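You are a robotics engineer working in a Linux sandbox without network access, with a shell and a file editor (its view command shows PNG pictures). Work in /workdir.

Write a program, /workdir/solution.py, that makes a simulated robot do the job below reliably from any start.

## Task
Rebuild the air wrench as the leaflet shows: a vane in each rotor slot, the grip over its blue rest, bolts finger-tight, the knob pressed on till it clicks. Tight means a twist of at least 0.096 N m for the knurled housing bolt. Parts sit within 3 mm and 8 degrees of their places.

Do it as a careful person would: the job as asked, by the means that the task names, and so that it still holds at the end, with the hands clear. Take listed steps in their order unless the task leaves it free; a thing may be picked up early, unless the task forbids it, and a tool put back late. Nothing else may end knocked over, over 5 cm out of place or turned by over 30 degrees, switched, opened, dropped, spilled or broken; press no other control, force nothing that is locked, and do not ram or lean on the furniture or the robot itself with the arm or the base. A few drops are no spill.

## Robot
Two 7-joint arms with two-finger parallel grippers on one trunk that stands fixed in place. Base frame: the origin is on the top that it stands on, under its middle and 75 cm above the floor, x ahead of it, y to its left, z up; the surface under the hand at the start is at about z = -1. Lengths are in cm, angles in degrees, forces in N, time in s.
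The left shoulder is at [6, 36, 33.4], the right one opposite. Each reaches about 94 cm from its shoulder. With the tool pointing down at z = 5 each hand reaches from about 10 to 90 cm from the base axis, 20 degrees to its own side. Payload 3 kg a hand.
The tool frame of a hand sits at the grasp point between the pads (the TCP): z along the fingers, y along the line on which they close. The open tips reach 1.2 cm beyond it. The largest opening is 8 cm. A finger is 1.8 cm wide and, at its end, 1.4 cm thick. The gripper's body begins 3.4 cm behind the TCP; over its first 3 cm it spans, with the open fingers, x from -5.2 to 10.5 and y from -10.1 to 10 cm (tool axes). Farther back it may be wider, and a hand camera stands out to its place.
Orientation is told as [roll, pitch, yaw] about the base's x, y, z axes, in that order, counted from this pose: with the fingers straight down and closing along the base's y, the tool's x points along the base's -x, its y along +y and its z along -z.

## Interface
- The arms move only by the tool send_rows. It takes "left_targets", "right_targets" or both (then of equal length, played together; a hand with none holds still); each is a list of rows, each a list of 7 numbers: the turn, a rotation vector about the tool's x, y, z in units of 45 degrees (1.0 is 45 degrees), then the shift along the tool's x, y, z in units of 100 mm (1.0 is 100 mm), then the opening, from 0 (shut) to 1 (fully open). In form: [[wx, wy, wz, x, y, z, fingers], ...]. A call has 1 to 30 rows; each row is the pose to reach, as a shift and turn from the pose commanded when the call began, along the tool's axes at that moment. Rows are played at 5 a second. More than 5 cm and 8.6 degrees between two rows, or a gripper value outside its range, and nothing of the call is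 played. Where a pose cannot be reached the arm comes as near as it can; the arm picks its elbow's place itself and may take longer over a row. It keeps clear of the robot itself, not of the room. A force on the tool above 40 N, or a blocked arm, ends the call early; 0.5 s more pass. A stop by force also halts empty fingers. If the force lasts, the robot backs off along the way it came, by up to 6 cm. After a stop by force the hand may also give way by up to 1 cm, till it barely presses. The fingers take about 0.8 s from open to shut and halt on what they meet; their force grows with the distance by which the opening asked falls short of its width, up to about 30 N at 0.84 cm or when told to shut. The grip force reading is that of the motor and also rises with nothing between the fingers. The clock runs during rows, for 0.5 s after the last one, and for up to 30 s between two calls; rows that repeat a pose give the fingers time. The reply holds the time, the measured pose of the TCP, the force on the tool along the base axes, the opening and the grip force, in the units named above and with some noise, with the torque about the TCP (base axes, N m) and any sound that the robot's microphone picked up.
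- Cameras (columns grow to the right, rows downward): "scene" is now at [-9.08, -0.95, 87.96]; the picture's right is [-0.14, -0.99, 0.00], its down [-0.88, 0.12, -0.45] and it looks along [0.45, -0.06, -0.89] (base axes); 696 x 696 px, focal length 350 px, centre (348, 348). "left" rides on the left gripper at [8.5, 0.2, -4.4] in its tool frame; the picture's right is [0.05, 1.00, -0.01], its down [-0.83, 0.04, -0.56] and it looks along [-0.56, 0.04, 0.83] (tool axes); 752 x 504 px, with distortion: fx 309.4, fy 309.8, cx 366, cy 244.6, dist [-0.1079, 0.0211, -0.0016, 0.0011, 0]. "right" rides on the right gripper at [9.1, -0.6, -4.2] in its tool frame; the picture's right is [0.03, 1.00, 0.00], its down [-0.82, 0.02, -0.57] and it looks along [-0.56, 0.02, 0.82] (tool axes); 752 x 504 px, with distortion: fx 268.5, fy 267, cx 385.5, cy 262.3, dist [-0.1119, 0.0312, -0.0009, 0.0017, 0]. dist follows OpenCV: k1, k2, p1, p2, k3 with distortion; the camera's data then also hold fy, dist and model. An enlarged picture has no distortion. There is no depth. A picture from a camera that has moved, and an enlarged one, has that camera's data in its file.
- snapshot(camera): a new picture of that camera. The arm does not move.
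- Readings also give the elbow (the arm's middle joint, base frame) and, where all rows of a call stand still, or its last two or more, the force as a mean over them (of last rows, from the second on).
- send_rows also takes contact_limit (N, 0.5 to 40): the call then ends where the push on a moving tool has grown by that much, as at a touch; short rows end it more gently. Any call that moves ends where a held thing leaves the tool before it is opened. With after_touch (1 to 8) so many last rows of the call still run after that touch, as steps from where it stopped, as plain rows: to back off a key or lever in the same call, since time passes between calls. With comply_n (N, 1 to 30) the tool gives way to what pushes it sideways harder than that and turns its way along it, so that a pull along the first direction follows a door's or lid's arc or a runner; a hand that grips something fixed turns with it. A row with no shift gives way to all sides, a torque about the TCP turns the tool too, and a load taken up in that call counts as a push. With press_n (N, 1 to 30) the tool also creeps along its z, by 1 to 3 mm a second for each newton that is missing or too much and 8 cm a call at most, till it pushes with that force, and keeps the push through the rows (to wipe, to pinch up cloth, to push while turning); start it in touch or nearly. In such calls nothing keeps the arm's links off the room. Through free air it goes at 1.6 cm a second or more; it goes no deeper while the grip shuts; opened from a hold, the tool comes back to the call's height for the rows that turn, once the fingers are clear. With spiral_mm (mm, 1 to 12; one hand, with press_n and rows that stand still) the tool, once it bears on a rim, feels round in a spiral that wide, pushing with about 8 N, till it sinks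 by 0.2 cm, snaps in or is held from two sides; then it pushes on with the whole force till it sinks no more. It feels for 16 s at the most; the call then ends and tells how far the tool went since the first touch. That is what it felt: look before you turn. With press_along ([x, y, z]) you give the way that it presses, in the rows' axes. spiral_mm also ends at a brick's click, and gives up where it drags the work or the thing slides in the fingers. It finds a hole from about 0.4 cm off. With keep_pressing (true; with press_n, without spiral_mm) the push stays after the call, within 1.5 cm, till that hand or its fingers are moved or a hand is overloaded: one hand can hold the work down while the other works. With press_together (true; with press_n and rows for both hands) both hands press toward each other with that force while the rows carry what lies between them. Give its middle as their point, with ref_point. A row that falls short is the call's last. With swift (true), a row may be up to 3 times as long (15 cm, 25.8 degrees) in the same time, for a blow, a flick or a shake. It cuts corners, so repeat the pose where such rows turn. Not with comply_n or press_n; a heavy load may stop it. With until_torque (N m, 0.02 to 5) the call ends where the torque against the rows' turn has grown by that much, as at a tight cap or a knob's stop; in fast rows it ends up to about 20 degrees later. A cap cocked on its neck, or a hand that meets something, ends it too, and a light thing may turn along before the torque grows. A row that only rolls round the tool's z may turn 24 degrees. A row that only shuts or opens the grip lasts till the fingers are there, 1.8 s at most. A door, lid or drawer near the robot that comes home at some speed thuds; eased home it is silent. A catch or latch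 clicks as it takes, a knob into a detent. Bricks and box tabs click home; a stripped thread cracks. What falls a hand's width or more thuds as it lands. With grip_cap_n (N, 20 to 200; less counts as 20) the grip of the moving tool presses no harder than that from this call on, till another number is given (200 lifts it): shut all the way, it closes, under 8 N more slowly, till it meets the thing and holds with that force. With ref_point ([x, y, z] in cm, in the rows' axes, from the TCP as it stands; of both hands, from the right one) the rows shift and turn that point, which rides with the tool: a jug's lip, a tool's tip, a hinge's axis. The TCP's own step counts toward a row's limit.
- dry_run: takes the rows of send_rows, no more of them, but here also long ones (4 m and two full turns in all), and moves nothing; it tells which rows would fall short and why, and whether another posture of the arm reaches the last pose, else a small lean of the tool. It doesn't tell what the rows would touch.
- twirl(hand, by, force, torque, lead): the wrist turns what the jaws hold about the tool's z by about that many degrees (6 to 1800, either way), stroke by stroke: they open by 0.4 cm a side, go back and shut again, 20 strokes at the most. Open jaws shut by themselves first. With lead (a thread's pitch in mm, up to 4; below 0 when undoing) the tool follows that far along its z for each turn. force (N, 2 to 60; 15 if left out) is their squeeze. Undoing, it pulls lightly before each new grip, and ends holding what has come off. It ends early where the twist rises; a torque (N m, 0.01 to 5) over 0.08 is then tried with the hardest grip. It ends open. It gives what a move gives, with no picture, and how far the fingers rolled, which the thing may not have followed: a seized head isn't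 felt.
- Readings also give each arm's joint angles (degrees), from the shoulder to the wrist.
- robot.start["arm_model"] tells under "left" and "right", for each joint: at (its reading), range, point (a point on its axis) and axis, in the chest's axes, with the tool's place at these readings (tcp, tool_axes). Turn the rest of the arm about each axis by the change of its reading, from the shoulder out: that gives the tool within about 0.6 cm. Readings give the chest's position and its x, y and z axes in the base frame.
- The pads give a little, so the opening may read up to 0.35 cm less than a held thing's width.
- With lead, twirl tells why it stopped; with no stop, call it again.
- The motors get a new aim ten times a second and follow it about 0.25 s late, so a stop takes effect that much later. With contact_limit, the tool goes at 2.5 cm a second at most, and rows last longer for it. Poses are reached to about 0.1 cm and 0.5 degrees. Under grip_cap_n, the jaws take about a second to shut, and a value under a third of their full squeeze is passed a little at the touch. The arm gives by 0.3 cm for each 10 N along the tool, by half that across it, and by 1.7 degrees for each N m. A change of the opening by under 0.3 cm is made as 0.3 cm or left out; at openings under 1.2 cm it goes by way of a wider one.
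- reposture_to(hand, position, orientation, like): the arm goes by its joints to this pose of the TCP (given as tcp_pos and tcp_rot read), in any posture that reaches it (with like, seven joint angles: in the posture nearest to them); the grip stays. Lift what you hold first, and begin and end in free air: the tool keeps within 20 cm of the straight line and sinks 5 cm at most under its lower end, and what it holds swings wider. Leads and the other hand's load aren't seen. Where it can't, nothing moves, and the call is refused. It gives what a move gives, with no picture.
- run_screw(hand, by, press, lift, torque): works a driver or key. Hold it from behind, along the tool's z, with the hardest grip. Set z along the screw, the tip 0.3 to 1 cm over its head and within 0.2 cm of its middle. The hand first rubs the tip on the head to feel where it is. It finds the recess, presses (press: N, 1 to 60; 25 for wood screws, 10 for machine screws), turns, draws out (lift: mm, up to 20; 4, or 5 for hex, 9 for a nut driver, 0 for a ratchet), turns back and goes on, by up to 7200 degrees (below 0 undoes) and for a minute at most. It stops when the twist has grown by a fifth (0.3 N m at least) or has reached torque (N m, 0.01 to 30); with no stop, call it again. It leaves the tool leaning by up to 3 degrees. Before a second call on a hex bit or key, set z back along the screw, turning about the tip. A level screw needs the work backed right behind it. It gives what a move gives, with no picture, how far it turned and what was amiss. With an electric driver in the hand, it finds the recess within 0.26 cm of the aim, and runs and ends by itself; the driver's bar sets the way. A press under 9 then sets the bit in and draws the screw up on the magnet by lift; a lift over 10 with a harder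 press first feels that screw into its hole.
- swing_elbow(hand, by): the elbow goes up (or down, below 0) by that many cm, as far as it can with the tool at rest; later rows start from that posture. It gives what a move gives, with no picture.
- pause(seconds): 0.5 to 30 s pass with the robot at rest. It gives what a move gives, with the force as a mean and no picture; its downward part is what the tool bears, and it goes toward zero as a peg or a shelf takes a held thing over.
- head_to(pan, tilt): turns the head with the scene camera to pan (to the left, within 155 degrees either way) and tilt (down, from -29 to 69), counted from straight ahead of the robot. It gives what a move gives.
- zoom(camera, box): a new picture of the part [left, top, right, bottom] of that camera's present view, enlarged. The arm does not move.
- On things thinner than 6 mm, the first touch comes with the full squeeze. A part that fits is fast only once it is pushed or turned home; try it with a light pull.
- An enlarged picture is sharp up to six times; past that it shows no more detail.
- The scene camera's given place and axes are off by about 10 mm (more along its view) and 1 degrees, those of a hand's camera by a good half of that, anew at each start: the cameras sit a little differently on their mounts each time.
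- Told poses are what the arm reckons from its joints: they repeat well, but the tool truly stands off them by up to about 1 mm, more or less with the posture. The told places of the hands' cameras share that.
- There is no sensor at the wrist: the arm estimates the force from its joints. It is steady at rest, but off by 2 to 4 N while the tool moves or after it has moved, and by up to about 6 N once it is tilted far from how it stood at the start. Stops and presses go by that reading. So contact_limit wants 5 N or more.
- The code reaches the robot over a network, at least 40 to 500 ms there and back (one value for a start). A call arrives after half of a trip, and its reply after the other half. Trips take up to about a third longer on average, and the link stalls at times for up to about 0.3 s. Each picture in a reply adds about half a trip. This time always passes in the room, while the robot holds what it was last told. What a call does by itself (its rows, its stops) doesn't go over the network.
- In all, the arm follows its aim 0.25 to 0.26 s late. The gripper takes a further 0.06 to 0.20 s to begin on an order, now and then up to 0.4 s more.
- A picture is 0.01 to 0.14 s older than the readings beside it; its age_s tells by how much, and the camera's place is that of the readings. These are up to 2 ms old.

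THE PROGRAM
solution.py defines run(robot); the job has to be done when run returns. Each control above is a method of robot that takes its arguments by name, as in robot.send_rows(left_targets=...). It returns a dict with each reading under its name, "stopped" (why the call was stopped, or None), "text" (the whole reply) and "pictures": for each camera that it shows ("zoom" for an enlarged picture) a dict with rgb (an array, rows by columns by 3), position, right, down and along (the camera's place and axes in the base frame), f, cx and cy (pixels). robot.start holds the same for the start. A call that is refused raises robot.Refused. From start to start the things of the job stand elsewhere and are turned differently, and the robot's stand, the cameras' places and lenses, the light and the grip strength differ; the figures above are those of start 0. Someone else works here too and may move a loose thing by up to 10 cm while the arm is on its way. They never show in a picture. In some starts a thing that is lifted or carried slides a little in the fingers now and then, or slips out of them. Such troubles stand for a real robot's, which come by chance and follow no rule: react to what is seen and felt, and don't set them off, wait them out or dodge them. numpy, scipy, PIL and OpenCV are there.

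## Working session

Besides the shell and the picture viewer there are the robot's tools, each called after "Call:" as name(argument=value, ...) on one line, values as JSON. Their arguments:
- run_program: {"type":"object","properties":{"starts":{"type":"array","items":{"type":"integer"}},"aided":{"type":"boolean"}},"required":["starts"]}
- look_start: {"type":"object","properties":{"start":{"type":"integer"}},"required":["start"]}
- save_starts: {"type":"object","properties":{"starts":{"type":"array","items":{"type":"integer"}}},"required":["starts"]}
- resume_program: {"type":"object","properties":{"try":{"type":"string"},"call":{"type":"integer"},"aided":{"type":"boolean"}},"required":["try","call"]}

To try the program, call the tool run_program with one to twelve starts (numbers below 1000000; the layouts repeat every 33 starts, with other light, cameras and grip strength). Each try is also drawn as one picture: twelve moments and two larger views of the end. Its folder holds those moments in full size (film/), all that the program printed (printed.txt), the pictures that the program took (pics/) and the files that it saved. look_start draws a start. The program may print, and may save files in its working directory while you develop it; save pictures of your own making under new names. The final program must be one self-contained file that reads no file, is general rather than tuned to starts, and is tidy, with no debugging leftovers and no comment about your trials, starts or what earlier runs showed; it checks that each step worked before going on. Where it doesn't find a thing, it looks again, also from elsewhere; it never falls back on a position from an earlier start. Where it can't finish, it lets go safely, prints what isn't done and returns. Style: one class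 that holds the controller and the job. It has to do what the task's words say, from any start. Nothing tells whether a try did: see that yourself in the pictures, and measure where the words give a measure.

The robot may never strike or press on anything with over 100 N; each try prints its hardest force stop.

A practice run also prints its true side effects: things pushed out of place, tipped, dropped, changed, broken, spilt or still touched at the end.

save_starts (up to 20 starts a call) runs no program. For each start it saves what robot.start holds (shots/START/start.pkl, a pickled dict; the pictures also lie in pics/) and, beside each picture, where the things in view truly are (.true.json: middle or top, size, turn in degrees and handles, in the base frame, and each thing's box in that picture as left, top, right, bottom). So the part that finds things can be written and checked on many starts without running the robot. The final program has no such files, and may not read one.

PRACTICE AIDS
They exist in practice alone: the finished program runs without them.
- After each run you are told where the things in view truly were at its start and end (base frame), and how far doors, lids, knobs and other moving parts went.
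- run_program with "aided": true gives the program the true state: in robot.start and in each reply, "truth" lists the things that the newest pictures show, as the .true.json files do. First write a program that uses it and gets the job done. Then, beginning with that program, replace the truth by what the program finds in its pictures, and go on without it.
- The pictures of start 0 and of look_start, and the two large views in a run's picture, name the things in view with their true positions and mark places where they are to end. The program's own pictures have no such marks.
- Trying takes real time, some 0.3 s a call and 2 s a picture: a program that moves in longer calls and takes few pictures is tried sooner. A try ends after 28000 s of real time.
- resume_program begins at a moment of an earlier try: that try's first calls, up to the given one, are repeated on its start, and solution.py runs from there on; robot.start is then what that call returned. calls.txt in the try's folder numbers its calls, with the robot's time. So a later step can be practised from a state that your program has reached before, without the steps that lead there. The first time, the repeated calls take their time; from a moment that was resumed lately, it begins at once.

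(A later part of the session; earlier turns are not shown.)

```bash
cd /workdir; cat src/d_robot.py
```

```text
# ---------------------------------------------------------------- the robot at work

ORDER = [BEARING, PIN, FRONT, ROTOR, CYLINDER, *[VANE] * 6, REAR, BEARING, HOUSING, COVER, *[BOLT] * 3, KNOB]
TOUCH, DRAG = 7, 4
GIVE, OUTWARD_GIVE = 0.04, 0.014
WIGGLES = 4, 4, 10, 17, 24
BOLT_LEAD, BOLT_TWIST = 0.8, 0.16
PARKING = (20, 20, -12, 20, 65, -12, 20) * 2


class Mechanic:
    def __init__(self, robot):
        self.robot = robot
        self.reading = robot.start
        self.head = Record(name='scene', lens=robot.start['pictures']['scene'], mount=Record(pose=np.eye(4)))
        self.hands = []
        for name, side in (('right', -1), ('left', 1)):
            hand = Record(name=name, side=side, shoulder=np.array([6, 36 * side, 33.4]), gap=8.0, load=None, post=None,
                          lens=robot.start['pictures'][name], mount=Record(pose=np.eye(4)))
            hand.aim = self.measured(hand)
            hand.bracket = inv(hand.aim) @ camera_pose(hand.lens)
            self.hands.append(hand)
        self.bench = -0.5
        self.leaflet = self.nose = self.wood = self.first_view = self.at_seat = None
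        self.spare, self.placed, self.lost, self.refuted, self.tight = [], [], [], [], []
        self.holders, self.tried_ways, self.tried_posts = [], [], []
        self.clicked, self.parking = False, PARKING[0]

    # ------------------------------------------------------------ moving

    def other(self, hand):
        return self.hands[hand is self.hands[0]]

    def measured(self, hand):
        roll, pitch, yaw = self.reading[hand.name + '_tcp_rot']
        return pose(*self.reading[hand.name + '_tcp_pos'], yaw, pitch, roll)

    def rows(self, hand, poses):
        steps = inv(hand.aim) @ np.array(poses)
        turns = turn_of(steps)
        for before, turn in zip(turns, turns[1:]):
            if norm(turn - before) > 180:
                turn -= 360 * unit(turn)
        rows = np.c_[turns * TOOL_AXES / 45, steps[:, :3, 3] * TOOL_AXES / 10, [hand.gap / 8] * len(steps)]
        return {hand.name + '_targets': rows.tolist()}

    def send(self, hand, poses, **options):
        self.reading = self.robot.send_rows(**self.rows(hand, poses), **options)
        hand.aim = self.measured(hand) if self.reading['stopped'] else poses[-1]
        hand.post = None
        self.clicked |= any(sound in str(self.reading.get('heard')) for sound in ('snap', 'click'))

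    def move(self, hand, *goals, pace=4.0, gap=None, **options):
        """Goes through the goals in straight lines, `pace` cm a row. Tells whether it went unstopped."""
        hand.gap = hand.gap if gap is None else min(gap, 8.0)
        poses, at = [], hand.aim
        for goal in goals:
            step = inv(at) @ goal
            count = int(max(norm(step[:3, 3]) / pace, norm(turn_of(step)) / min(8, 4 * pace))) + 1
            poses += [between(at, goal, (k + 1) / count) for k in range(count)]
            at = goal
        poses.append(at)
        for chunk in np.array_split(poses, len(poses) // 21 + 1):
            self.send(hand, chunk, **options)
            now = self.measured(hand)
            lag = inv(hand.aim) @ now
            if self.reading['stopped'] or norm(lag[:3, 3]) > 0.8 or norm(turn_of(lag)) > 3:
                hand.aim = now
                return False
        hand.aim = between(hand.aim, now, 0.5 if norm(lag[:3, 3]) < 0.2 else 1)
        return True

    def steady(self, hand, goal, tip):
        """Brings the hand to the goal so that a point that it carries is exactly in place.

        The arm leaves out very small steps, so it is sent a little away and back.
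        """
        self.move(hand, goal, pace=1)
        for allowed in np.linspace(0.025, 0.06, 8):
            if miss(self.measured(hand), goal, tip) < allowed:
                break
            self.move(hand, pose(0.2, 0.2, 0.3) @ goal @ pose(yaw=0.8, pitch=0.8, roll=0.8), goal)

    def push(self, hand, goal, force, step=0.2, wiggles=(), beyond=0.0):
        """Feels its way down to the goal, or that far beyond it, with that force at most. Tells how far above the goal it ends.

        The arm is springy, so its lag tells the force. Under load it also gives outward, which the aim makes up for.
        Where it is held up, it goes round in a small circle at each of the loads in `wiggles`.
        """
        start, inward, circles = hand.aim, unit(hand.shoulder[:2] - goal[:2, 3]), 0
        depth, sunk, gone = start[2, 3] - goal[2, 3], 0.0, 0.0
        idle = self.reading[hand.name + '_ft_force'][2]
        while gone < depth + beyond - 0.06:
            load = max((sunk - gone) / GIVE - 1, self.reading[hand.name + '_ft_force'][2] - idle - 5, 0)
            if circles < len(wiggles) and load > wiggles[circles] and gone < depth - 0.2:
                aim, centre, radius = hand.aim, pose(*hand.aim[:3, 3]), 0.2 if circles else 0.12
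                circling = [centre @ pose(*polar(radius, 90 * k), yaw=1.5 * (-1) ** k) @ inv(centre) @ aim for k in range(9)]
                self.send(hand, [*np.repeat(circling, 2, 0), aim, aim])
                circles += 1
            elif load < force - 1:
                sunk += np.clip(min(depth + beyond - gone, (force - load) * GIVE + 0.1), 0.1, step if load < 8 else 0.15)
                aim = pose(*inward * load * OUTWARD_GIVE) @ between(start, goal, min(gone + step, depth) / depth)
                aim[2, 3] = start[2, 3] - sunk
                self.send(hand, [aim, aim])
            else:
                break
            gone = start[2, 3] - self.measured(hand)[2, 3]
            if self.reading['stopped']:
                return depth - gone
            if self.reading.get('heard'):
                break
        if sunk - gone > 0.12:
            self.send(hand, [between(start, goal, gone / depth)] * 2)
        return depth - gone

    def known(self):
        return [self.nose, *self.holders, *self.placed, *self.spare] if self.nose else []

    def relief(self, without=(), coming=()):
        """The heights of all that stands on the bench, widened by each of the margins."""
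        heights = np.full(MAP_SIZE, self.bench + (11 if self.wood is None else 0), np.float32)
        x, y = np.indices(MAP_SIZE) * MAP_CELL + MAP_CORNER[:, None, None]
        from_arm = np.hypot(np.maximum(x - 6, 0), abs(y) - 36)
        heights[from_arm < 8] = 11
        heights[(x > 73) | (from_arm < 6.5) | ((x < 6) & (abs(y) < 5.5))] = WALL
        heights[(x < 16) & (abs(abs(y) - 36) < 10) & (heights < 0.2)] = 0.2
        if self.leaflet is not None:
            foot, other_foot = self.leaflet[:2]
            along = unit(other_foot - foot)
            side = (x - foot[0]) * along[0] + (y - foot[1]) * along[1]
            back = (x - foot[0]) * along[1] - (y - foot[1]) * along[0]
            under, depth = (side > 0.6) & (side < norm(other_foot - foot) - 0.6), norm(self.leaflet[4] - foot)
            heights[under] = np.maximum(heights[under], self.bench + 2.8 * np.minimum(back, depth - back)[under])
        if self.wood is not None:
            stamp(heights, self.wood)
        for part in [*self.known(), *coming]:
            if all(part is not gone for gone in without):
                stamp(heights, skin(part))
        heights = cv2.morphologyEx(heights, cv2.MORPH_CLOSE, np.ones((3, 3)))
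        return [grow(heights, margin / MAP_CELL) for margin in MARGINS]

    def routes(self, hand, start, goal, relief, load=None):
        """Lists of waypoints that go up, over or round all that is in the way, and down; the best first."""
        ends = []
        for H in (start, goal):
            x, y = H[:2, 3] - hand.shoulder[:2]
            about = wrist_state(hand, H)[2] + (H is hand.aim) * hand.side * (self.reading[hand.name + '_joint angles'][6] + 45) / 2
            ends.append([np.hypot(x, y), np.degrees(np.arctan2(y, x)), about + wrap(yaw_of(H) - about),
                         *turn_of(H @ pose(yaw=-yaw_of(H)))])
        bulk = [finger_points(hand.gap), finger_points(2), PALM_POINTS]
        if load:
            bulk.append(apply(load.pose, load.part.kind.shape.skin))
        bulk, share = thinned(np.vstack(bulk), 1.1), np.linspace(0, 1, 41)
        things = np.where(relief[-1] < WALL, relief[-1], self.bench)
        radius, bearing = np.linspace(*ends, len(share)).T[:2]
        round_base = hand.shoulder[:2] + np.transpose(polar(radius, bearing))
        stride = 4 if norm(goal[:2, 3] - start[:2, 3]) + abs(ends[1][2] - ends[0][2]) / 5 > 40 else 8
        routes = []
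        for turning in (share, 2 * share, 2 * share - 1, 3 * share - 1):
            arc = np.array([twist((0, 0, 0), lean) @ pose(yaw=yaw) for _, _, yaw, *lean
                            in ends[0] + np.outer(np.clip(turning, 0, 1), np.subtract(ends[1], ends[0]))])
            for bulge in ((0, 0), (10, 0), (20, 0), (-10, 0), (0, -8 * hand.side), (0, 8 * hand.side)):
                arc[:, :2, 3], arc[:, 2, 3] = round_base + np.outer(np.sin(np.pi * share), bulge), 0
                walled = shortfall(relief[-1], arc, bulk) > WALL / 2
                needed = shortfall(things, arc, bulk) + (1.5 + load.sag if load else 2.5)
                needed[[0, -1]] = np.maximum(needed[[0, -1]], (start[2, 3], goal[2, 3]))
                needed = maximum_filter1d(needed, 2 * stride - 1)
                arc[:, 2, 3] = np.minimum(np.maximum.accumulate(needed), np.maximum.accumulate(needed[::-1])[::-1])
                cost = (norm(np.diff(arc[:, :3, 3], axis=0), axis=1).sum() / 10 + arc[:, 2, 3].mean() / 5 + 3 * walled.sum()
                        + np.minimum(strain(hand, arc), 60).mean() + abs(turning - share).max() / 3)
                routes.append((cost, [*arc[::stride].copy(), goal]))
        return [waypoints for _, waypoints in sorted(routes, key=lambda route: route[0])]

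    def in_reach(self, hand, poses):
        return 'every row is in reach' in self.robot.dry_run(**self.rows(hand, poses))['text']

    def travel(self, hand, goal, gap=None):
        """Takes a hand to a goal, if there is a way that the arm can follow. Tells whether it got there."""
        load = hand.load
        for waypoints in self.routes(hand, hand.aim, goal, self.relief([load and load.part]), load)[:3]:
            if self.in_reach(hand, waypoints):
                arrived = self.move(hand, waypoints[0], *waypoints[:-1], *waypoints[-2:], gap=gap, pace=3.5 if load else 4.5)
                if load:
                    self.check_grip(hand)
                return arrived
        return False

    def park(self, hand, unwind=False):
        """Takes a hand out of the way of the other one and of the scene camera. To unwind is to take an easy posture there."""
        goal = pose(*hand.shoulder[:2] + polar(47, self.parking * hand.side), 40, (self.parking - 20) * hand.side)
        if not ((hand.post == 'parked' and not unwind) or self.travel(hand, goal, gap=None if hand.load else 8)) or unwind:
            self.move(hand, raised(hand.aim, max(0, 36 - hand.aim[2, 3])))
            self.reading = self.robot.reposture_to(hand=hand.name, position=goal[:3, 3].tolist(), orientation=[0, 0, float(yaw_of(goal))],
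                                                   like=[-self.parking, -10, 0, 120, 0, 65, -20])
            hand.aim = self.measured(hand)
        hand.post = 'parked'

    # ------------------------------------------------------------ looking

    def enlarged(self, camera, corners, longest_f=np.inf):
        picture = self.robot.zoom(camera=camera.name, box=[int(c) for c in corners])['pictures']['zoom']
        scale = min(1.0, longest_f / picture['f'])
        rgb = cv2.resize(picture['rgb'], None, fx=scale, fy=scale, interpolation=cv2.INTER_AREA)
        centre = scale * picture['cx'] - 0.5, scale * picture['cy'] - 0.5
        return make_view(rgb, scale * picture['f'], centre, camera_pose(picture), camera.mount)

    def photo(self, hand, points):
        """An enlarged picture from a hand's camera that takes in the points."""
        lens = hand.lens
        q = apply(inv(self.measured(hand) @ hand.bracket @ hand.mount.pose), points)
        rays = np.clip(q[:, :2] / np.maximum(q[:, 2:], 0.5), -1.2, 1.2)
        r2 = (rays ** 2).sum(1, keepdims=True)
        k1, k2 = lens.get('dist', (0, 0))[:2]
        uv = lens['f'] * rays * (1 + k1 * r2 + k2 * r2 ** 2) + (lens['cx'], lens['cy'])
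        full = np.array(lens['rgb'].shape[1::-1])
        uv = np.clip(uv, 0, full)
        size = full * np.clip(1.1 * (np.ptp(uv, axis=0) / full).max(), 1 / 6, 0.8)
        corner = np.clip((uv.min(0) + uv.max(0) - size) / 2, 0, full - size)
        return self.enlarged(hand, [*corner, *corner + size], 55 * q[:, 2].mean())

    def overview(self):
        """A sharp picture of the whole bench from the scene camera."""
        for hand in self.hands:
            self.park(hand)
        lens = self.head.lens
        f, centre, size = lens['f'], np.array([lens['cx'], lens['cy']] * 2), len(lens['rgb'])
        return stitch([self.enlarged(self.head, np.clip(centre + f * np.array([u - 0.22, v - 0.22, u + 0.22, v + 0.22]), 0, size))
                       for v in (-0.13, 0.19) for u in (-0.57, -0.19, 0.19, 0.57)])

    def viewpoint(self, hand, point, yaw, slope, distance, tilt=None):
        """The pose from which a hand's camera looks down at a point, along that yaw and slope."""
        H = pose(yaw=yaw, pitch=slope - 56 if tilt is None else tilt)
        H[:3, 3] = point - distance * pose(yaw=yaw, pitch=slope)[:3, 0] - H[:3, :3] @ hand.bracket[:3, 3]
        return H

    def go_to_first(self, hand, poses):
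        """Takes an empty hand to the first of the poses that is free and in reach."""
        relief = self.relief()
        return any(np.isfinite(strain(hand, H)) and hand_shortfalls(relief, H, 8)[-1] < 0 and self.travel(hand, H, gap=8)
                   for H in poses)

    def watch(self, hand):
        """Posts a hand beside the wrench, to show from the side what the other one does."""
        if hand.post != 'watching':
            centre = apply(self.nose.pose, (0, 0, 5))
            posts = [self.viewpoint(hand, centre, -yaw * hand.side, 19, distance, tilt=-24)
                     for yaw in (110, 100, 120, 90, 130, 80) for distance in (42, 50, 58)]
            if not self.go_to_first(hand, posts):
                self.park(hand, unwind=True)
                self.go_to_first(hand, posts)
            hand.post = 'watching'

    def calibrate(self, hand):
        """Finds how a camera truly sits on its hand, by looking at the nose from several sides."""
        nose, views, sightings = self.nose, [], []
        easy_yaw = wrist_state(hand, nose.pose)[2]
        rim = np.vstack([ring(4.5, 0), ring(4.5, -1)])
        for yaw, slope, distance in ((0, 56, 30), (-100, 56, 19), (-55, 82, 22), (0, 36, 22), (55, 82, 27), (105, 56, 19),
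                                     (70, 40, 26), (-30, 70, 19), (-70, 42, 26)):
            if len(views) == 6:
                break
            if not self.go_to_first(hand, [self.viewpoint(hand, nose.pose[:3, 3], easy_yaw + yaw + turn, slope, distance)
                                           for turn in (0, 20, -20)]):
                continue
            around = apply(nose.pose, rim * (1.25 if views else 2.2))
            view = self.photo(hand, around)
            turns = [nose.pose @ pose(yaw=a) for a in (-3, 0, 3)]
            found = search([view], [patch(view, around)], NOSE, turns, 0.15, 2, play=1.5)
            if found:
                fit([view], found[:1], [loose(found[0], 1, 2)], 0.3)
            if found and found[0].support > 0.35:
                views.append(view)
                sightings.append(found[0].pose)
                nose.pose = pose(*np.mean(sightings, 0)[:3, 3], yaw_of(sightings[0]))
        if len(views) < 4:
            raise LookupError('the nose could not be seen well enough')
        pixels = [project(view, apply(T, rim)) for view, T in zip(views, sightings)]
        rough = nose.pose

        def misses(x):
            hand.mount.pose, nose.pose = twist(x[:3], x[3:6]), rough @ pose(*x[6:])
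            return np.concatenate([project(view, apply(nose.pose, rim)) - uv for view, uv in zip(views, pixels)]).ravel()
        misses(least_squares(misses, np.zeros(10), loss='soft_l1', f_scale=2).x)
        fit(views, [nose], [loose(hand.mount, 0.5, 1), loose(nose, 0.5, (0, 0, 1)),
                            *(loose(view.told, 0.02, 0.02) for view in views)], 0.15)
        self.bench = nose.pose[2, 3] - NOSE_HEIGHT

    def open_bench(self, view, fixtures_from=-np.inf):
        """The part of a picture that shows nothing known. The fixtures and the wrench count only from that height up."""
        mask = cv2.erode((view.rgb.max(2) > 0).astype(np.uint8), np.ones((9, 9))) > 0
        if view.mount is self.head.mount:
            v, u = 4 * np.indices(np.array(mask.shape) // 4) + 2
            x, y, _ = on_plane(view, np.c_[u.ravel(), v.ravel()], self.bench).T.reshape(3, *u.shape)
            robot = ((x < 16.3) & (abs(abs(y) - 36) < 10.5)) | ((x < 9.8) & (abs(y) < 3.3)) | ((x < 5) & (abs(y) < 5.5))
            mask &= cv2.resize(((x < 75) & (abs(y) < 63) & ~robot).astype(np.uint8), mask.shape[::-1]) > 0
        else:
            for side in (-1, 1):
                mask &= ~patch(view, lattice(np.linspace(-4, 16.1, 9), side * np.linspace(25.8, 46.2, 9), (self.bench, 0)))
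        if self.leaflet is not None:
            mask &= ~patch(view, np.linspace(self.leaflet[:, None], self.leaflet, 20).reshape(-1, 3))
        for part in self.known():
            points = skin(part)
            points = points[(points[:, 2] > self.bench + fixtures_from) | any(part is p for p in self.spare)]
            if len(points):
                mask &= ~outline(view, points)
        return mask

    def get_to_know_the_bench(self):
        self.reading = self.robot.head_to(pan=0, tilt=64)
        self.nose, self.wood, self.spare, self.holders = None, None, [], []
        for hand in self.hands:
            self.move(hand, raised(hand.aim, max(0, 36 - hand.aim[2, 3])))
        view = self.overview()
        self.leaflet = find_leaflet(view, self.bench)
        found = search([view], [self.open_bench(view)], NOSE, all_turns(NOSE, NOSE.rests, self.bench), 0.15, 9)
        if not found or found[0].score < 0.25:
            raise LookupError('the nose was not found')
        self.nose = found[0]
        in_picture = self.nose.pose
        for hand in self.hands:
            self.calibrate(hand)
            self.park(hand)
        eye = view.told.pose
        self.head.mount.pose = inv(eye) @ pose(*self.nose.pose[:3, 3], yaw_of(self.nose.pose) - yaw_of(in_picture)) \
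            @ pose(*-in_picture[:3, 3]) @ eye
        fit([view], [self.nose, make_part(BASE_PLATES, np.eye(4))], [loose(self.head.mount, 1.5, 1.5)], 1.5)
        self.leaflet = find_leaflet(view, self.bench)
        self.first_view = view
        self.take_stock(view)
        if len(self.holders) < 2:
            raise LookupError('a wooden holder was not found')
        for holder in self.holders:
            holder.pose = pose(*holder.pose[:2, 3], self.bench, yaw_of(holder.pose))
            self.scan_holder(holder)
        self.look_for(self.missing())

    def missing(self):
        wanted = ORDER[len(self.placed):]
        for part in self.spare:
            wanted.remove(part.kind)
        return wanted

    def take_stock(self, view):
        """Finds from above the bigger parts that are still to go in. Returns the spots of those that are doubtful."""
        known = [part for part in self.spare if part.kind not in THIN]
        self.spare = [part for part in self.spare if part.kind in THIN]
        found = find_parts([view], [self.open_bench(view)], [k for k in self.missing() if k not in THIN], self.bench)
        for part in found:
            part.score *= not any(part.kind is p.kind and norm(middle(part) - middle(p)) < 1.5 for p in self.refuted)
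        self.spare += [part for part in found if part.score > 0.42]
        for part in known:
            if part.kind in self.missing() and all(norm(middle(part) - middle(other)) > 2.5 for other in self.spare):
                self.spare.append(part)
        self.holders = self.holders or find_parts([view], [self.open_bench(view)], [RACK, BLOCK], self.bench)
        self.wood = find_wood(view, self.open_bench(view), self.bench)
        return [middle(part) for part in found if part.score <= 0.42 and part.kind in self.missing()]

    def two_views(self, rooms, points):
        """Pictures from two new sides that show most of the points. Each room is a set of corner points to take in."""
        heights = self.relief()[0]
        posts = [(hand, self.viewpoint(hand, np.mean(rooms, (0, 1)), yaw, slope, 25))
                 for hand in self.hands for yaw in range(10, 360, 20) for slope in (56, 42, 68)[:2 + (len(rooms) == 1)]]
        posts.sort(key=lambda post: strain(*post) + self.trespass(*post) + 2 * sum(alike(post[1], H) for H in self.tried_posts)
                   + 12 * hidden(heights, (post[1] @ post[0].bracket)[:3, 3], points))
        views, sights = [], []
        for least, (hand, H) in ((least, post) for least in (0.75, 0.3) for post in posts):
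            if len(views) < 2 and all(abs(H[:3, 1] @ sight) > least for sight in sights) and np.isfinite(strain(hand, H)):
                self.park(self.other(hand))
                if self.go_to_first(hand, [H]):
                    views.append(stitch([self.photo(hand, room) for room in rooms], 1200 if len(rooms) > 1 else 800))
                    sights.append(pose(yaw=yaw_of(H))[:3, 0])
                    self.tried_posts.append(H)
        return views

    def scan_holder(self, holder):
        """Finds the thin parts that stand in a holder."""
        kinds, side, top = ([VANE], 1.5, 5.5) if holder.kind is RACK else ([BOLT, PIN], 3, 10.5)
        rooms = [apply(holder.pose, lattice((x - 5, x + 5), (-side, side), (2.5, top))) for x in (-8, 0, 8)]
        views = self.two_views(rooms, apply(holder.pose, lattice(range(-10, 11), 0, 4)))
        if views:
            masks = [self.open_bench(view, 3.2) for view in views]
            self.spare += find_parts(views, masks, [k for k in self.missing() if k in kinds], self.bench, holder)

    def scan_spot(self, spot, kinds):
        """Finds missing parts around a spot, however they lie."""
        centre, heights, known = np.array([*spot[:2], self.bench]), self.relief()[1], self.known()

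        def likelihood(part):
            points, core = apply(part.pose, part.kind.shape.edges[::3, :3]), middle(part)
            floating, sunk = (points[:, 2] - heights[map_cells(points)]).min() > 0.6, points[:, 2].min() < self.bench - 0.6
            near = [p for p in known if norm(middle(p) - core) < 16]
            if floating or sunk or any(p.kind is part.kind and norm(middle(p) - core) < 1 for p in near):
                return 0
            within = sum(p.kind.shape.has(apply(inv(p.pose), points + (0, 0, 0.25))).mean() for p in near)
            return (within < 0.35) * 0.7 ** sum(p.kind is part.kind and abs(p.pose - part.pose)[:, 2:].max() < 0.5 for p in self.refuted)

        views = self.two_views([centre + lattice((-7, 7), (-7, 7), (0, 3))], centre + lattice(range(-2, 3), range(-2, 3), 1))
        for kind in {k.name: k for k in self.missing() if k in kinds}.values() if views else ():
            found = find_stray(views, [self.open_bench(view, np.inf) for view in views], kind, self.bench, likelihood)
            self.spare += [part for part in found if part.score > 0.32]

    def look_for(self, kinds, all_over=False):
        """Searches for missing parts: from above, where things have changed, where they were, behind the arms, then all over."""
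        def lacking():
            return [kind for kind in self.missing() if kind in kinds]

        if not lacking():
            return
        view = self.overview()
        spots = self.take_stock(view)
        last = [middle(part) for part in self.lost if part.kind in kinds][-1:]
        if last:
            changes = odd_spots(view, self.open_bench(view, 1), self.bench, self.first_view)
            spots += changes[:1] + last + changes[1:3] + list(last + ring(6, 0)[::16])
        spots += [(x, y * side) for x, y in ((21, 42), (10, 52)) for side in (-1, 1)]
        spots += odd_spots(view, self.open_bench(view), self.bench)
        if all_over:
            spots += sorted(lattice(np.arange(8, 66, 11), np.arange(-55, 56, 11), 0), key=lambda s: norm(s - [*last, (35, 0, 0)][0]))
        for number, spot in enumerate(spots):
            for holder in self.holders if number % 8 == 0 else ():
                if any(kind in THIN and (kind is VANE) == (holder.kind is RACK) for kind in lacking()):
                    self.scan_holder(holder)
            if lacking():
                self.scan_spot(spot, kinds)
        self.wood = find_wood(view, self.open_bench(view), self.bench)
        if all_over and lacking():
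            raise RuntimeError(f'a {kinds[0].name} cannot be found')

    def trespass(self, hand, H):
        """Grows as a hand goes past the wrench into the other arm's room."""
        return np.maximum((self.nose.pose[1, 3] - H[..., 1, 3]) * hand.side, 0) / 20
```

```bash
cd /workdir; sed -n 1,330p src/e_job.py
```

```text
    # ------------------------------------------------------------ planning

    def way_in(self, kind):
        """The poses through which the next part has to come down: from where it meets its first guide to its seat."""
        there = {part.kind.name: part.pose for part in self.placed}
        count = sum(part.kind is kind for part in self.placed)
        nose = self.nose.pose

        def over(T, point, height, yaw=0):
            return pose(*apply(T, point)[:2], nose[2, 3] + height, yaw_of(T) + yaw)

        def keyed(axis, height, to_pin):
            """Turned so that its hole meets the pin, and drawn by that share from the axis toward it."""
            x, y, _ = apply(there['pin'], (0, 0, height + 1.1)) - axis
            return pose(*axis[:2], nose[2, 3] + height, np.degrees(np.arctan2(y, x))) @ pose(to_pin * (np.hypot(x, y) - PIN_AT[0]))

        if kind is FRONT:
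            return [keyed(nose[:3, 3], height, to_pin) for height, to_pin in ((5.5, 1), (0.5, 0), (-0.3, 0))]
        if kind is CYLINDER:
            axis = apply(there['rotor'], (0, 0, 6.45)) + 0.05 * nose[:3, 0]
            return [keyed(axis, 5.5, 1), keyed(axis, 4.85, 0), keyed(nose[:3, 3], 0.5, 0)]
        if kind is REAR:
            axis = apply(there['rotor'], (0, 0, 7.5))
            return [keyed(axis, 6.45, 0), keyed(axis, 5.6, 0.5), keyed(axis, 4.9, 0.3)]
        if kind is VANE:
            slot = there['rotor'] @ pose(yaw=60 * count)
            out = (0.862 + 2.27 + apply(inv(slot) @ there['cylinder'], (-0.22, 0, 4.4))[0]) / 2
            return [over(slot, (out, 0, 6.45), 4.9), over(slot, (out, 0, 4.3), 0.5)]
        if kind is HOUSING:
            return [pose(*there['rear plate'][:2, 3], nose[2, 3] + z, yaw_of(nose)) for z in (5.8, 4.5)] + [raised(nose, 0.8), nose]
        if kind is BOLT:
            return [over(T, (*BOLTS_AT[count], 0), z) for T, z in ((there['cover'], 7.2), (nose, 1), (nose, -0.3))]
        T, point, heights, yaw = {
            'pin': (nose, (*PIN_AT, 0), (-0.3, -1.1), 0),
            'bearing': (there.get('rear plate', nose), (0, 0, 0), (6.5, 5.7) if count else (-0.3, -1.1), 0),
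            'rotor': (nose, (0, 0, 0), (3.4, -1.6), 30),
            'cover': (there.get('housing'), (0, 0, 6.6), (6.7, 6.6), 0),
            'knob': (there.get('cover'), (0, 0, 2.6), (9.2, 8.2), 0)}[kind.name]
        return [over(T, point, height, yaw) for height in heights]

    def awkwardness(self, poses, relief, gap, drop):
        """What each pose of a hand costs, for each arm, and by how much it has to stay higher."""
        costs = np.array([np.maximum(strain(hand, poses), np.minimum(strain(hand, raised(poses, 14)), 12)) + self.trespass(hand, poses)
                          for hand in self.hands])
        costs[:, ~upright(poses)] = np.inf
        lifts = np.zeros(len(poses))
        for k in np.array_split(np.flatnonzero(np.isfinite(costs).any(0)), 8):
            tight, near, wide = np.maximum(hand_shortfalls(relief, poses[k], gap), 0)
            lifts[k] = tight
            costs[:, k] += (np.where(tight > drop, np.inf, 3 * tight / (drop + 0.1))
                            + 2.5 * np.minimum(3 * (near - tight), 1) + 0.8 * np.minimum(3 * (wide - tight), 1))
        return costs, lifts

    def options(self, part, goal, relief, finely=False):
        """Ways to take a part from where it is to its seat or to a place on the bench, the easiest first."""
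        kind, options, picks = part.kind, [], 0
        if norm(goal[:2, 3] - self.nose.pose[:2, 3]) < 5:
            drop, period = kind.drop, kind.period or 10
        else:
            drop, period = 0.2, kind.period if kind in (HOUSING, COVER, ROTOR, VANE) else 20
        spins = np.array([pose(yaw=a) for a in range(0, 360, period)])
        outward = goal[:2, 3] - self.nose.pose[:2, 3]
        for g, G in holds(part, finely):
            pick_costs = self.awkwardness(part.pose @ G, relief, g.opening, 0.3 * has_fallen(part))[0] + g.cost
            if kind in (FRONT, REAR, CYLINDER):
                pick_costs += 0.6 * (1 + G[:, 0, 0])
            usable = np.isfinite(pick_costs).any(0)
            if not usable.any():
                continue
            G, pick_costs, picks = G[usable], pick_costs[:, usable], picks + usable.sum()
            puts, index = np.unique((goal @ spins @ G[:, None]).reshape(-1, 16).round(4) + 0, axis=0, return_inverse=True)
            puts, index = puts.reshape(-1, 4, 4), index.reshape(len(G), -1)
            put_costs, lifts = self.awkwardness(puts, relief, g.opening, drop)
            if 1 < norm(outward) < 4:
                put_costs += 0.4 * (1 + puts[:, :2, 0] @ unit(outward))
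            costs = pick_costs[:, :, None] + put_costs[:, index]
            options += [Record(cost=costs[h, i, s], hand=self.hands[h], grip=g, hold=G[i], spin=spins[s], lie=part.pose,
                               pick=part.pose @ G[i], put=puts[index[i, s]], lift=lifts[index[i, s]])
                        for h, i, s in np.argwhere(np.isfinite(costs))]
        if picks < 10 and len(options) < 10 * len(spins) and not finely:
            return self.options(part, goal, narrowly(relief), finely=True)
        return sorted(options, key=lambda option: option.cost)

    def plan(self, part, path):
        """The easiest of those ways that the arm can truly follow."""
        relief = self.relief([part])
        options = [o for T in either_way_up(part) for o in self.options(make_part(part.kind, T), path[-1], relief)]
        options.sort(key=lambda o: o.cost + 2 * sum(o.hand is way.hand and alike(o.pick, way.pick) for way in self.tried_ways))
        entry = path[0][2, 3] - path[-1][2, 3]
        for _ in range(40):
            if not options:
                break
            way = options[0]
            hand, other = way.hand, self.other(way.hand)
            if other.post != 'parked':
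                if self.trespass(hand, way.pick) > 0.2 or norm(way.pick[:2, 3] - other.shoulder[:2]) < 30:
                    self.park(other)
                else:
                    self.watch(other)
            there = [*self.routes(hand, hand.aim, standoff(way.pick), relief)[0], way.pick]
            put = raised(way.put, way.lift)
            load = Record(part=part, pose=inv(way.hold), sag=sag(part, way.grip))
            way.onward = [*self.routes(hand, way.pick, raised(put, entry + 2), relief, load)[0], put, raised(put, -1)]
            end = 'pick' if not self.in_reach(hand, there) else 'put' if not self.in_reach(hand, there + way.onward) else None
            if end is None:
                part.pose = way.lie
                return way
            options = [o for o in options if o.hand is not hand or not alike(getattr(o, end), getattr(way, end))]
        return None

    # ------------------------------------------------------------ handling

    def hand_parts(self, hand):
        H, gap = self.measured(hand), self.reading[hand.name + '_finger_gap']
        return [make_part(PALM, H), *(make_part(FINGER, H @ pose(yaw=a) @ pose(y=gap / 2)) for a in (0, 180))]

    def look_closely(self, way, part):
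        """Measures a part on the bench from two sides, and ends over it. Tells whether it is there."""
        hand, kind, over = way.hand, part.kind, standoff(way.pick)
        around, spot, heights, views = surroundings(part), apply(part.pose, way.grip.at), self.relief([part])[0], []
        bare = thinned(skin(part)[skin(part)[:, 2] > part.buried], 0.5)

        def shade(H):
            return hidden(heights, (H @ hand.bracket)[:3, 3], bare)

        posts = [self.viewpoint(hand, spot, yaw_of(over) + a, 54, distance) for distance in (15, 22) for a in range(-135, 181, 45)]
        posts.sort(key=lambda H: strain(hand, H) + H[2, 3] / 2 + 9 * alike(H, over) + abs(wrap(yaw_of(H) - yaw_of(over))) / 40 + 15 * shade(H))
        for _ in range(2 if has_fallen(part) or shade(over) > 0.3 else 1):
            if self.go_to_first(hand, posts):
                views.append(self.photo(hand, around))
                posts = [H for H in posts if 30 < abs(wrap(yaw_of(H) - yaw_of(hand.aim))) < 150]
        if not self.travel(hand, over, gap=way.grip.opening + 0.6):
            raise LookupError(f'the arm did not get to the {kind.name}')
        if len(views) < 2:
            views.append(self.photo(hand, around))
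        poses = [part.pose @ pose(yaw=a) for a in (range(-24, 25, 8) if kind is VANE else (-8, 0, 8) if kind.period else (0,))]
        if has_fallen(part) and kind in (ROTOR, KNOB):
            poses += [T @ pose(z=kind.height, pitch=180) for T in poses]
        found = search(views, [patch(view, around) for view in views], kind, poses, 0.08, 4 + 4 * (kind is VANE), part.buried, 0.3,
                       lambda p: norm(middle(p) - middle(part)) < 1.6, self.landmarks())
        found = [p for p in found if p.score and p.support > 0.25 and p.supports.min() > 0.15]
        if found:
            part.pose, part.support = found[0].pose, found[0].support
        return bool(found)

    def still_there(self, hand, part):
        seen, view, hiders = Record(**vars(part)), self.photo(hand, surroundings(part)), [*self.hand_parts(hand), *self.landmarks()]
        if len(seen_edges(part.kind.shape, part.pose, eye_of(view)[:3, 3], hiders)[0]) < 15:
            return True
        fit([view], [seen], [loose(seen, (0.2, 0.2, 0), 0, pose(*middle(part)))], 0.3, hiders)
        return seen.support > 0.2 and norm(middle(seen) - middle(part)) < 0.3

    def lose(self, part, what):
        self.spare = [p for p in self.spare if p is not part]
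        self.lost.append(part)
        raise LookupError(f'the {part.kind.name} {what}')

    def pick_up(self, part, path):
        """Takes a part in a way that can end on the path. Returns the way, or None if there is none."""
        for _ in range(3):
            way = self.plan(part, path)
            if way is None:
                return None
            hand, g = way.hand, way.grip
            self.tried_ways.append(way)
            if not self.look_closely(way, part):
                self.refuted.append(part)
                self.lose(part, 'is not where it was')
            grasp = part.pose @ way.hold
            change = inv(way.pick) @ grasp
            relief = self.relief([part])
            clash = hand_shortfalls(narrowly(relief), grasp, g.opening)[0]
            if norm(change[:3, 3]) < 0.8 and norm(turn_of(change)) < 8 and clash < 0.25 + 0.15 * has_fallen(part):
                break
            self.tried_ways.pop()
        else:
            raise LookupError(f'the {part.kind.name} cannot be made out')
        roomy = hand_shortfalls(relief, grasp, g.opening + 0.6)[1] < max(clash, 0) + 0.05
        flat = has_fallen(part) and part.kind in THIN and clash > -0.2
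        self.move(hand, raised(grasp, 2.5), gap=g.opening + 0.6 * roomy, pace=2)
        if not self.in_reach(hand, [grasp, *way.onward]):
            raise LookupError(f'the arm cannot carry the {part.kind.name} from this posture')
        if not self.still_there(hand, part):
            self.lose(part, 'has been moved')
        arrived = self.move(hand, raised(grasp, 0.3 * flat), pace=0.5, contact_limit=TOUCH)
        if not arrived and hand.aim[2, 3] > grasp[2, 3] + 0.15 + 0.2 * flat:
            raise LookupError(f'the fingers did not get round the {part.kind.name}')
        if flat:
            self.push(hand, raised(grasp, -0.25), 3, 0.1)
        if part.kind.height < 1 or part.kind is ROTOR:
            self.steady(hand, grasp, grasp[:3, 3])
        self.move(hand, hand.aim, gap=0)
        hand.load = Record(part=part, pose=squared(inv(self.measured(hand)) @ part.pose, g), grip=g, sag=sag(part, g),
                           home=part.pose, taken=self.measured(hand))
        self.check_grip(hand)
        self.move(hand, raised(hand.aim, 1), raised(hand.aim, 4), pace=1)
        self.check_grip(hand)
        return way

    def holding(self, hand):
        gap, width = self.reading[hand.name + '_finger_gap'], hand.load.grip.width
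        return max(0.1, width - 0.5) < gap < width + 0.3

    def check_grip(self, hand):
        if not self.holding(hand):
            part = hand.load.part
            self.let_go(hand)
            self.lose(part, 'is not in the fingers')

    def landmarks(self):
        """What can still be seen of the wrench."""
        names = [part.kind.name for part in self.placed]
        first = names.index('housing') if 'housing' in names else 0
        hidden = [VANE, PIN] if 'rear plate' in names else []
        return [self.nose] + [part for k, part in enumerate(self.placed)
                              if k >= first and part.kind not in hidden and (k or 'front plate' not in names)]

    def look_at_work(self, hand, part):
        """Pictures of a part at the wrench from both hands, each trued on the wrench itself."""
        marks = self.landmarks()
        hiders = [*marks, part, *self.hand_parts(hand)]
        points = np.vstack([apply(p.pose, p.kind.shape.edges[::5, :3]) for p in (*marks, part)])
        views = [self.photo(h, points) for h in (hand, self.other(hand))]
        H = views[0].told.pose @ inv(hand.bracket)
        fit(views, marks, [*(loose(view.told, 0.08, 0.05) for view in views),
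                           *(loose(p, (0.02, 0.02, 0), (0.3, 0.3, 1) if p.kind in (*THIN, ROTOR) else (0, 0, 0.3)) for p in marks[1:])], 0.25, hiders)
        return views, hiders, H

    def measure_load(self, hand, afresh=False):
        """Finds how the part lies in the hand, and tells whether it has stayed as it was."""
        self.check_grip(hand)
        load, part = hand.load, hand.load.part
        part.pose, part.buried = self.measured(hand) @ load.pose, -np.inf
        views, hiders, H = self.look_at_work(hand, part)
        part.pose, pinch = H @ load.pose, H @ pose(*apply(load.pose, load.grip.at))
        starts = [pinch @ pose(x, 0, z, pitch=turn) @ inv(pinch) @ part.pose for x, z, turn in SLIDES]
        roll, yaw = ((1, 0) if load.grip.width < 0.3 else (2, 2)) if afresh else (0.1, 0.1)
        free = loose(part, (0.3, 0.1 if afresh else 0.01, 0.3), (roll, 4, yaw), pinch)
        fit(views, [part], [loose(part, 0.012, 0.1, pinch)], 0.1, hiders)
        unmoved, support = part.pose, part.support
        best_fit(views, part, starts, free, hiders)
        corners = part.kind.shape.edges[:, :3] * (part.kind.period > 0, part.kind.period > 0, 1)
        slid = part.support > support + 0.12 and norm(apply(unmoved, corners) - apply(part.pose, corners), axis=1).max() > 0.25
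        if not slid and not afresh:
            part.pose, part.support = unmoved, support
        load.pose = inv(H) @ part.pose
        return not slid

    def show(self, hand, H):
        """Brings a part over the wrench and measures it. A thin one is turned so that the cameras see it from two sides."""
        pivot = pose(*(H @ hand.load.pose)[:3, 3])
        poses = [pivot @ pose(yaw=a) @ inv(pivot) @ H for a in ((0, 25, -25, 50, -50) if hand.load.part.kind in THIN else (0,))]
        poses.sort(key=lambda T: strain(hand, T) + 8 * (T[:2, 0] @ polar(1, 110 * hand.side)) ** 4 + norm(T - H) / 2)
        if not any(self.travel(hand, T) for T in poses):
            raise LookupError(f'the arm did not get to the wrench with the {hand.load.part.kind.name}')
        self.watch(self.other(hand))
        self.measure_load(hand, afresh=True)

    def insert(self, way):
        """Lines the part up over its guide, lowers it by touch and lets it go."""
        hand, kind = way.hand, way.hand.load.part.kind
        lift, force = way.lift + 0.3 * (kind is VANE), 25 if kind is PIN else 10 if kind in (HOUSING, KNOB) else 6
        wiggles = () if kind in (PIN, VANE) else WIGGLES

        def hand_at(stage, height=0.0):
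            return raised(self.way_in(kind)[stage], height) @ way.spin @ inv(hand.load.pose)

        def level(goal):
            return raised(hand.aim, goal[2, 3] - hand.aim[2, 3])

        def line_up(offset):
            for allowed in (0.04, 0.06, 0.09):
                tip = apply(self.way_in(kind)[0], (*PIN_AT, 0) if kind in (FRONT, CYLINDER) else (0, 0, 0))
                self.steady(hand, offset @ hand_at(0, 0.4), tip)
                if not self.measure_load(hand):
                    return False
                if miss(self.measured(hand), offset @ hand_at(0, 0.4), tip) < allowed:
                    break
            return True

        def lower():
            end = hand_at(-1, lift)
            entered = max(hand_at(0, -0.4), end, key=lambda H: H[2, 3])
            short = self.push(hand, level(entered), 10 if kind is PIN else 6 if kind is BEARING else 4, 0.15, wiggles * (kind is BEARING))
            if short > 0.25 or entered is end or not self.measure_load(hand):
                return
            end = hand_at(-1, lift)
            for goal in [hand_at(stage) for stage in range(1, len(self.way_in(kind)) - 1)] + [end]:
                if end[2, 3] <= goal[2, 3] and self.push(hand, goal, force, 0.3, wiggles) > 0.2:
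                    return

        for offset in [np.eye(4)] * 2 + [pose(*polar(0.07, a)) for a in (0, 180, 90, 270)]:
            self.show(hand, hand_at(0, 3.2))
            if norm(turn_of(inv(hand.aim) @ hand_at(0))) > 5:
                self.move(hand, hand_at(0, 3.2))
            if line_up(offset):
                lower()
            self.check_grip(hand)
            if self.measured(hand)[2, 3] < hand_at(-1, max(kind.drop, lift + 0.3))[2, 3]:
                return self.let_go(hand)
            self.move(hand, level(hand_at(0, 1)), pace=0.5)
        raise LookupError(f'the {kind.name} does not go in')

    def let_go(self, hand):
        part, opening = hand.load.part, hand.load.grip.opening
        part.pose = self.measured(hand) @ hand.load.pose
        if norm((middle(part) - self.nose.pose[:3, 3])[:2]) < 4:
            self.at_seat = part
        self.move(hand, hand.aim, gap=opening)
        hand.load = None
        self.move(hand, raised(hand.aim, 2), pace=1)
        self.move(hand, raised(hand.aim, 4), gap=opening + 2)

    def press(self, hand, part, seat, force):
        """Presses a part toward its seat with the tips of the shut fingers, where it stands highest."""
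        points = apply(part.pose, ring(part.kind.rim, part.kind.height)[::2 if part.kind.rim else 99])
        top = seat[2, 3] + part.kind.height
        poses = np.array([pose(x, y, z + 1.2, yaw_of(hand.aim) + a) for x, y, z in points for a in range(0, 360, 30)])
        costs = self.awkwardness(raised(poses, top + 1.2 - poses[:, 2, 3]), self.relief([part]), 0, 0.2)[0][int(hand is self.hands[1])]
        costs += norm((poses - hand.aim)[:, :3, 0], axis=1) - 20 * poses[:, 2, 3]
        H = poses[costs.argmin()]
        if np.isfinite(costs.min()) and self.travel(hand, raised(H, 4), gap=0):
            self.move(hand, raised(H, 0.5), pace=2)
            self.push(hand, raised(H, top + 1.2 - H[2, 3]), force, 0.25, WIGGLES * (part.kind not in (*THIN, KNOB)), beyond=0.4)
            self.move(hand, raised(H, 5), pace=2)
            self.move(hand, hand.aim, gap=5)

    def measure_seated(self, hand, part, seat):
        """Looks at a part that was let go, and tells whether it sits in its seat."""
```

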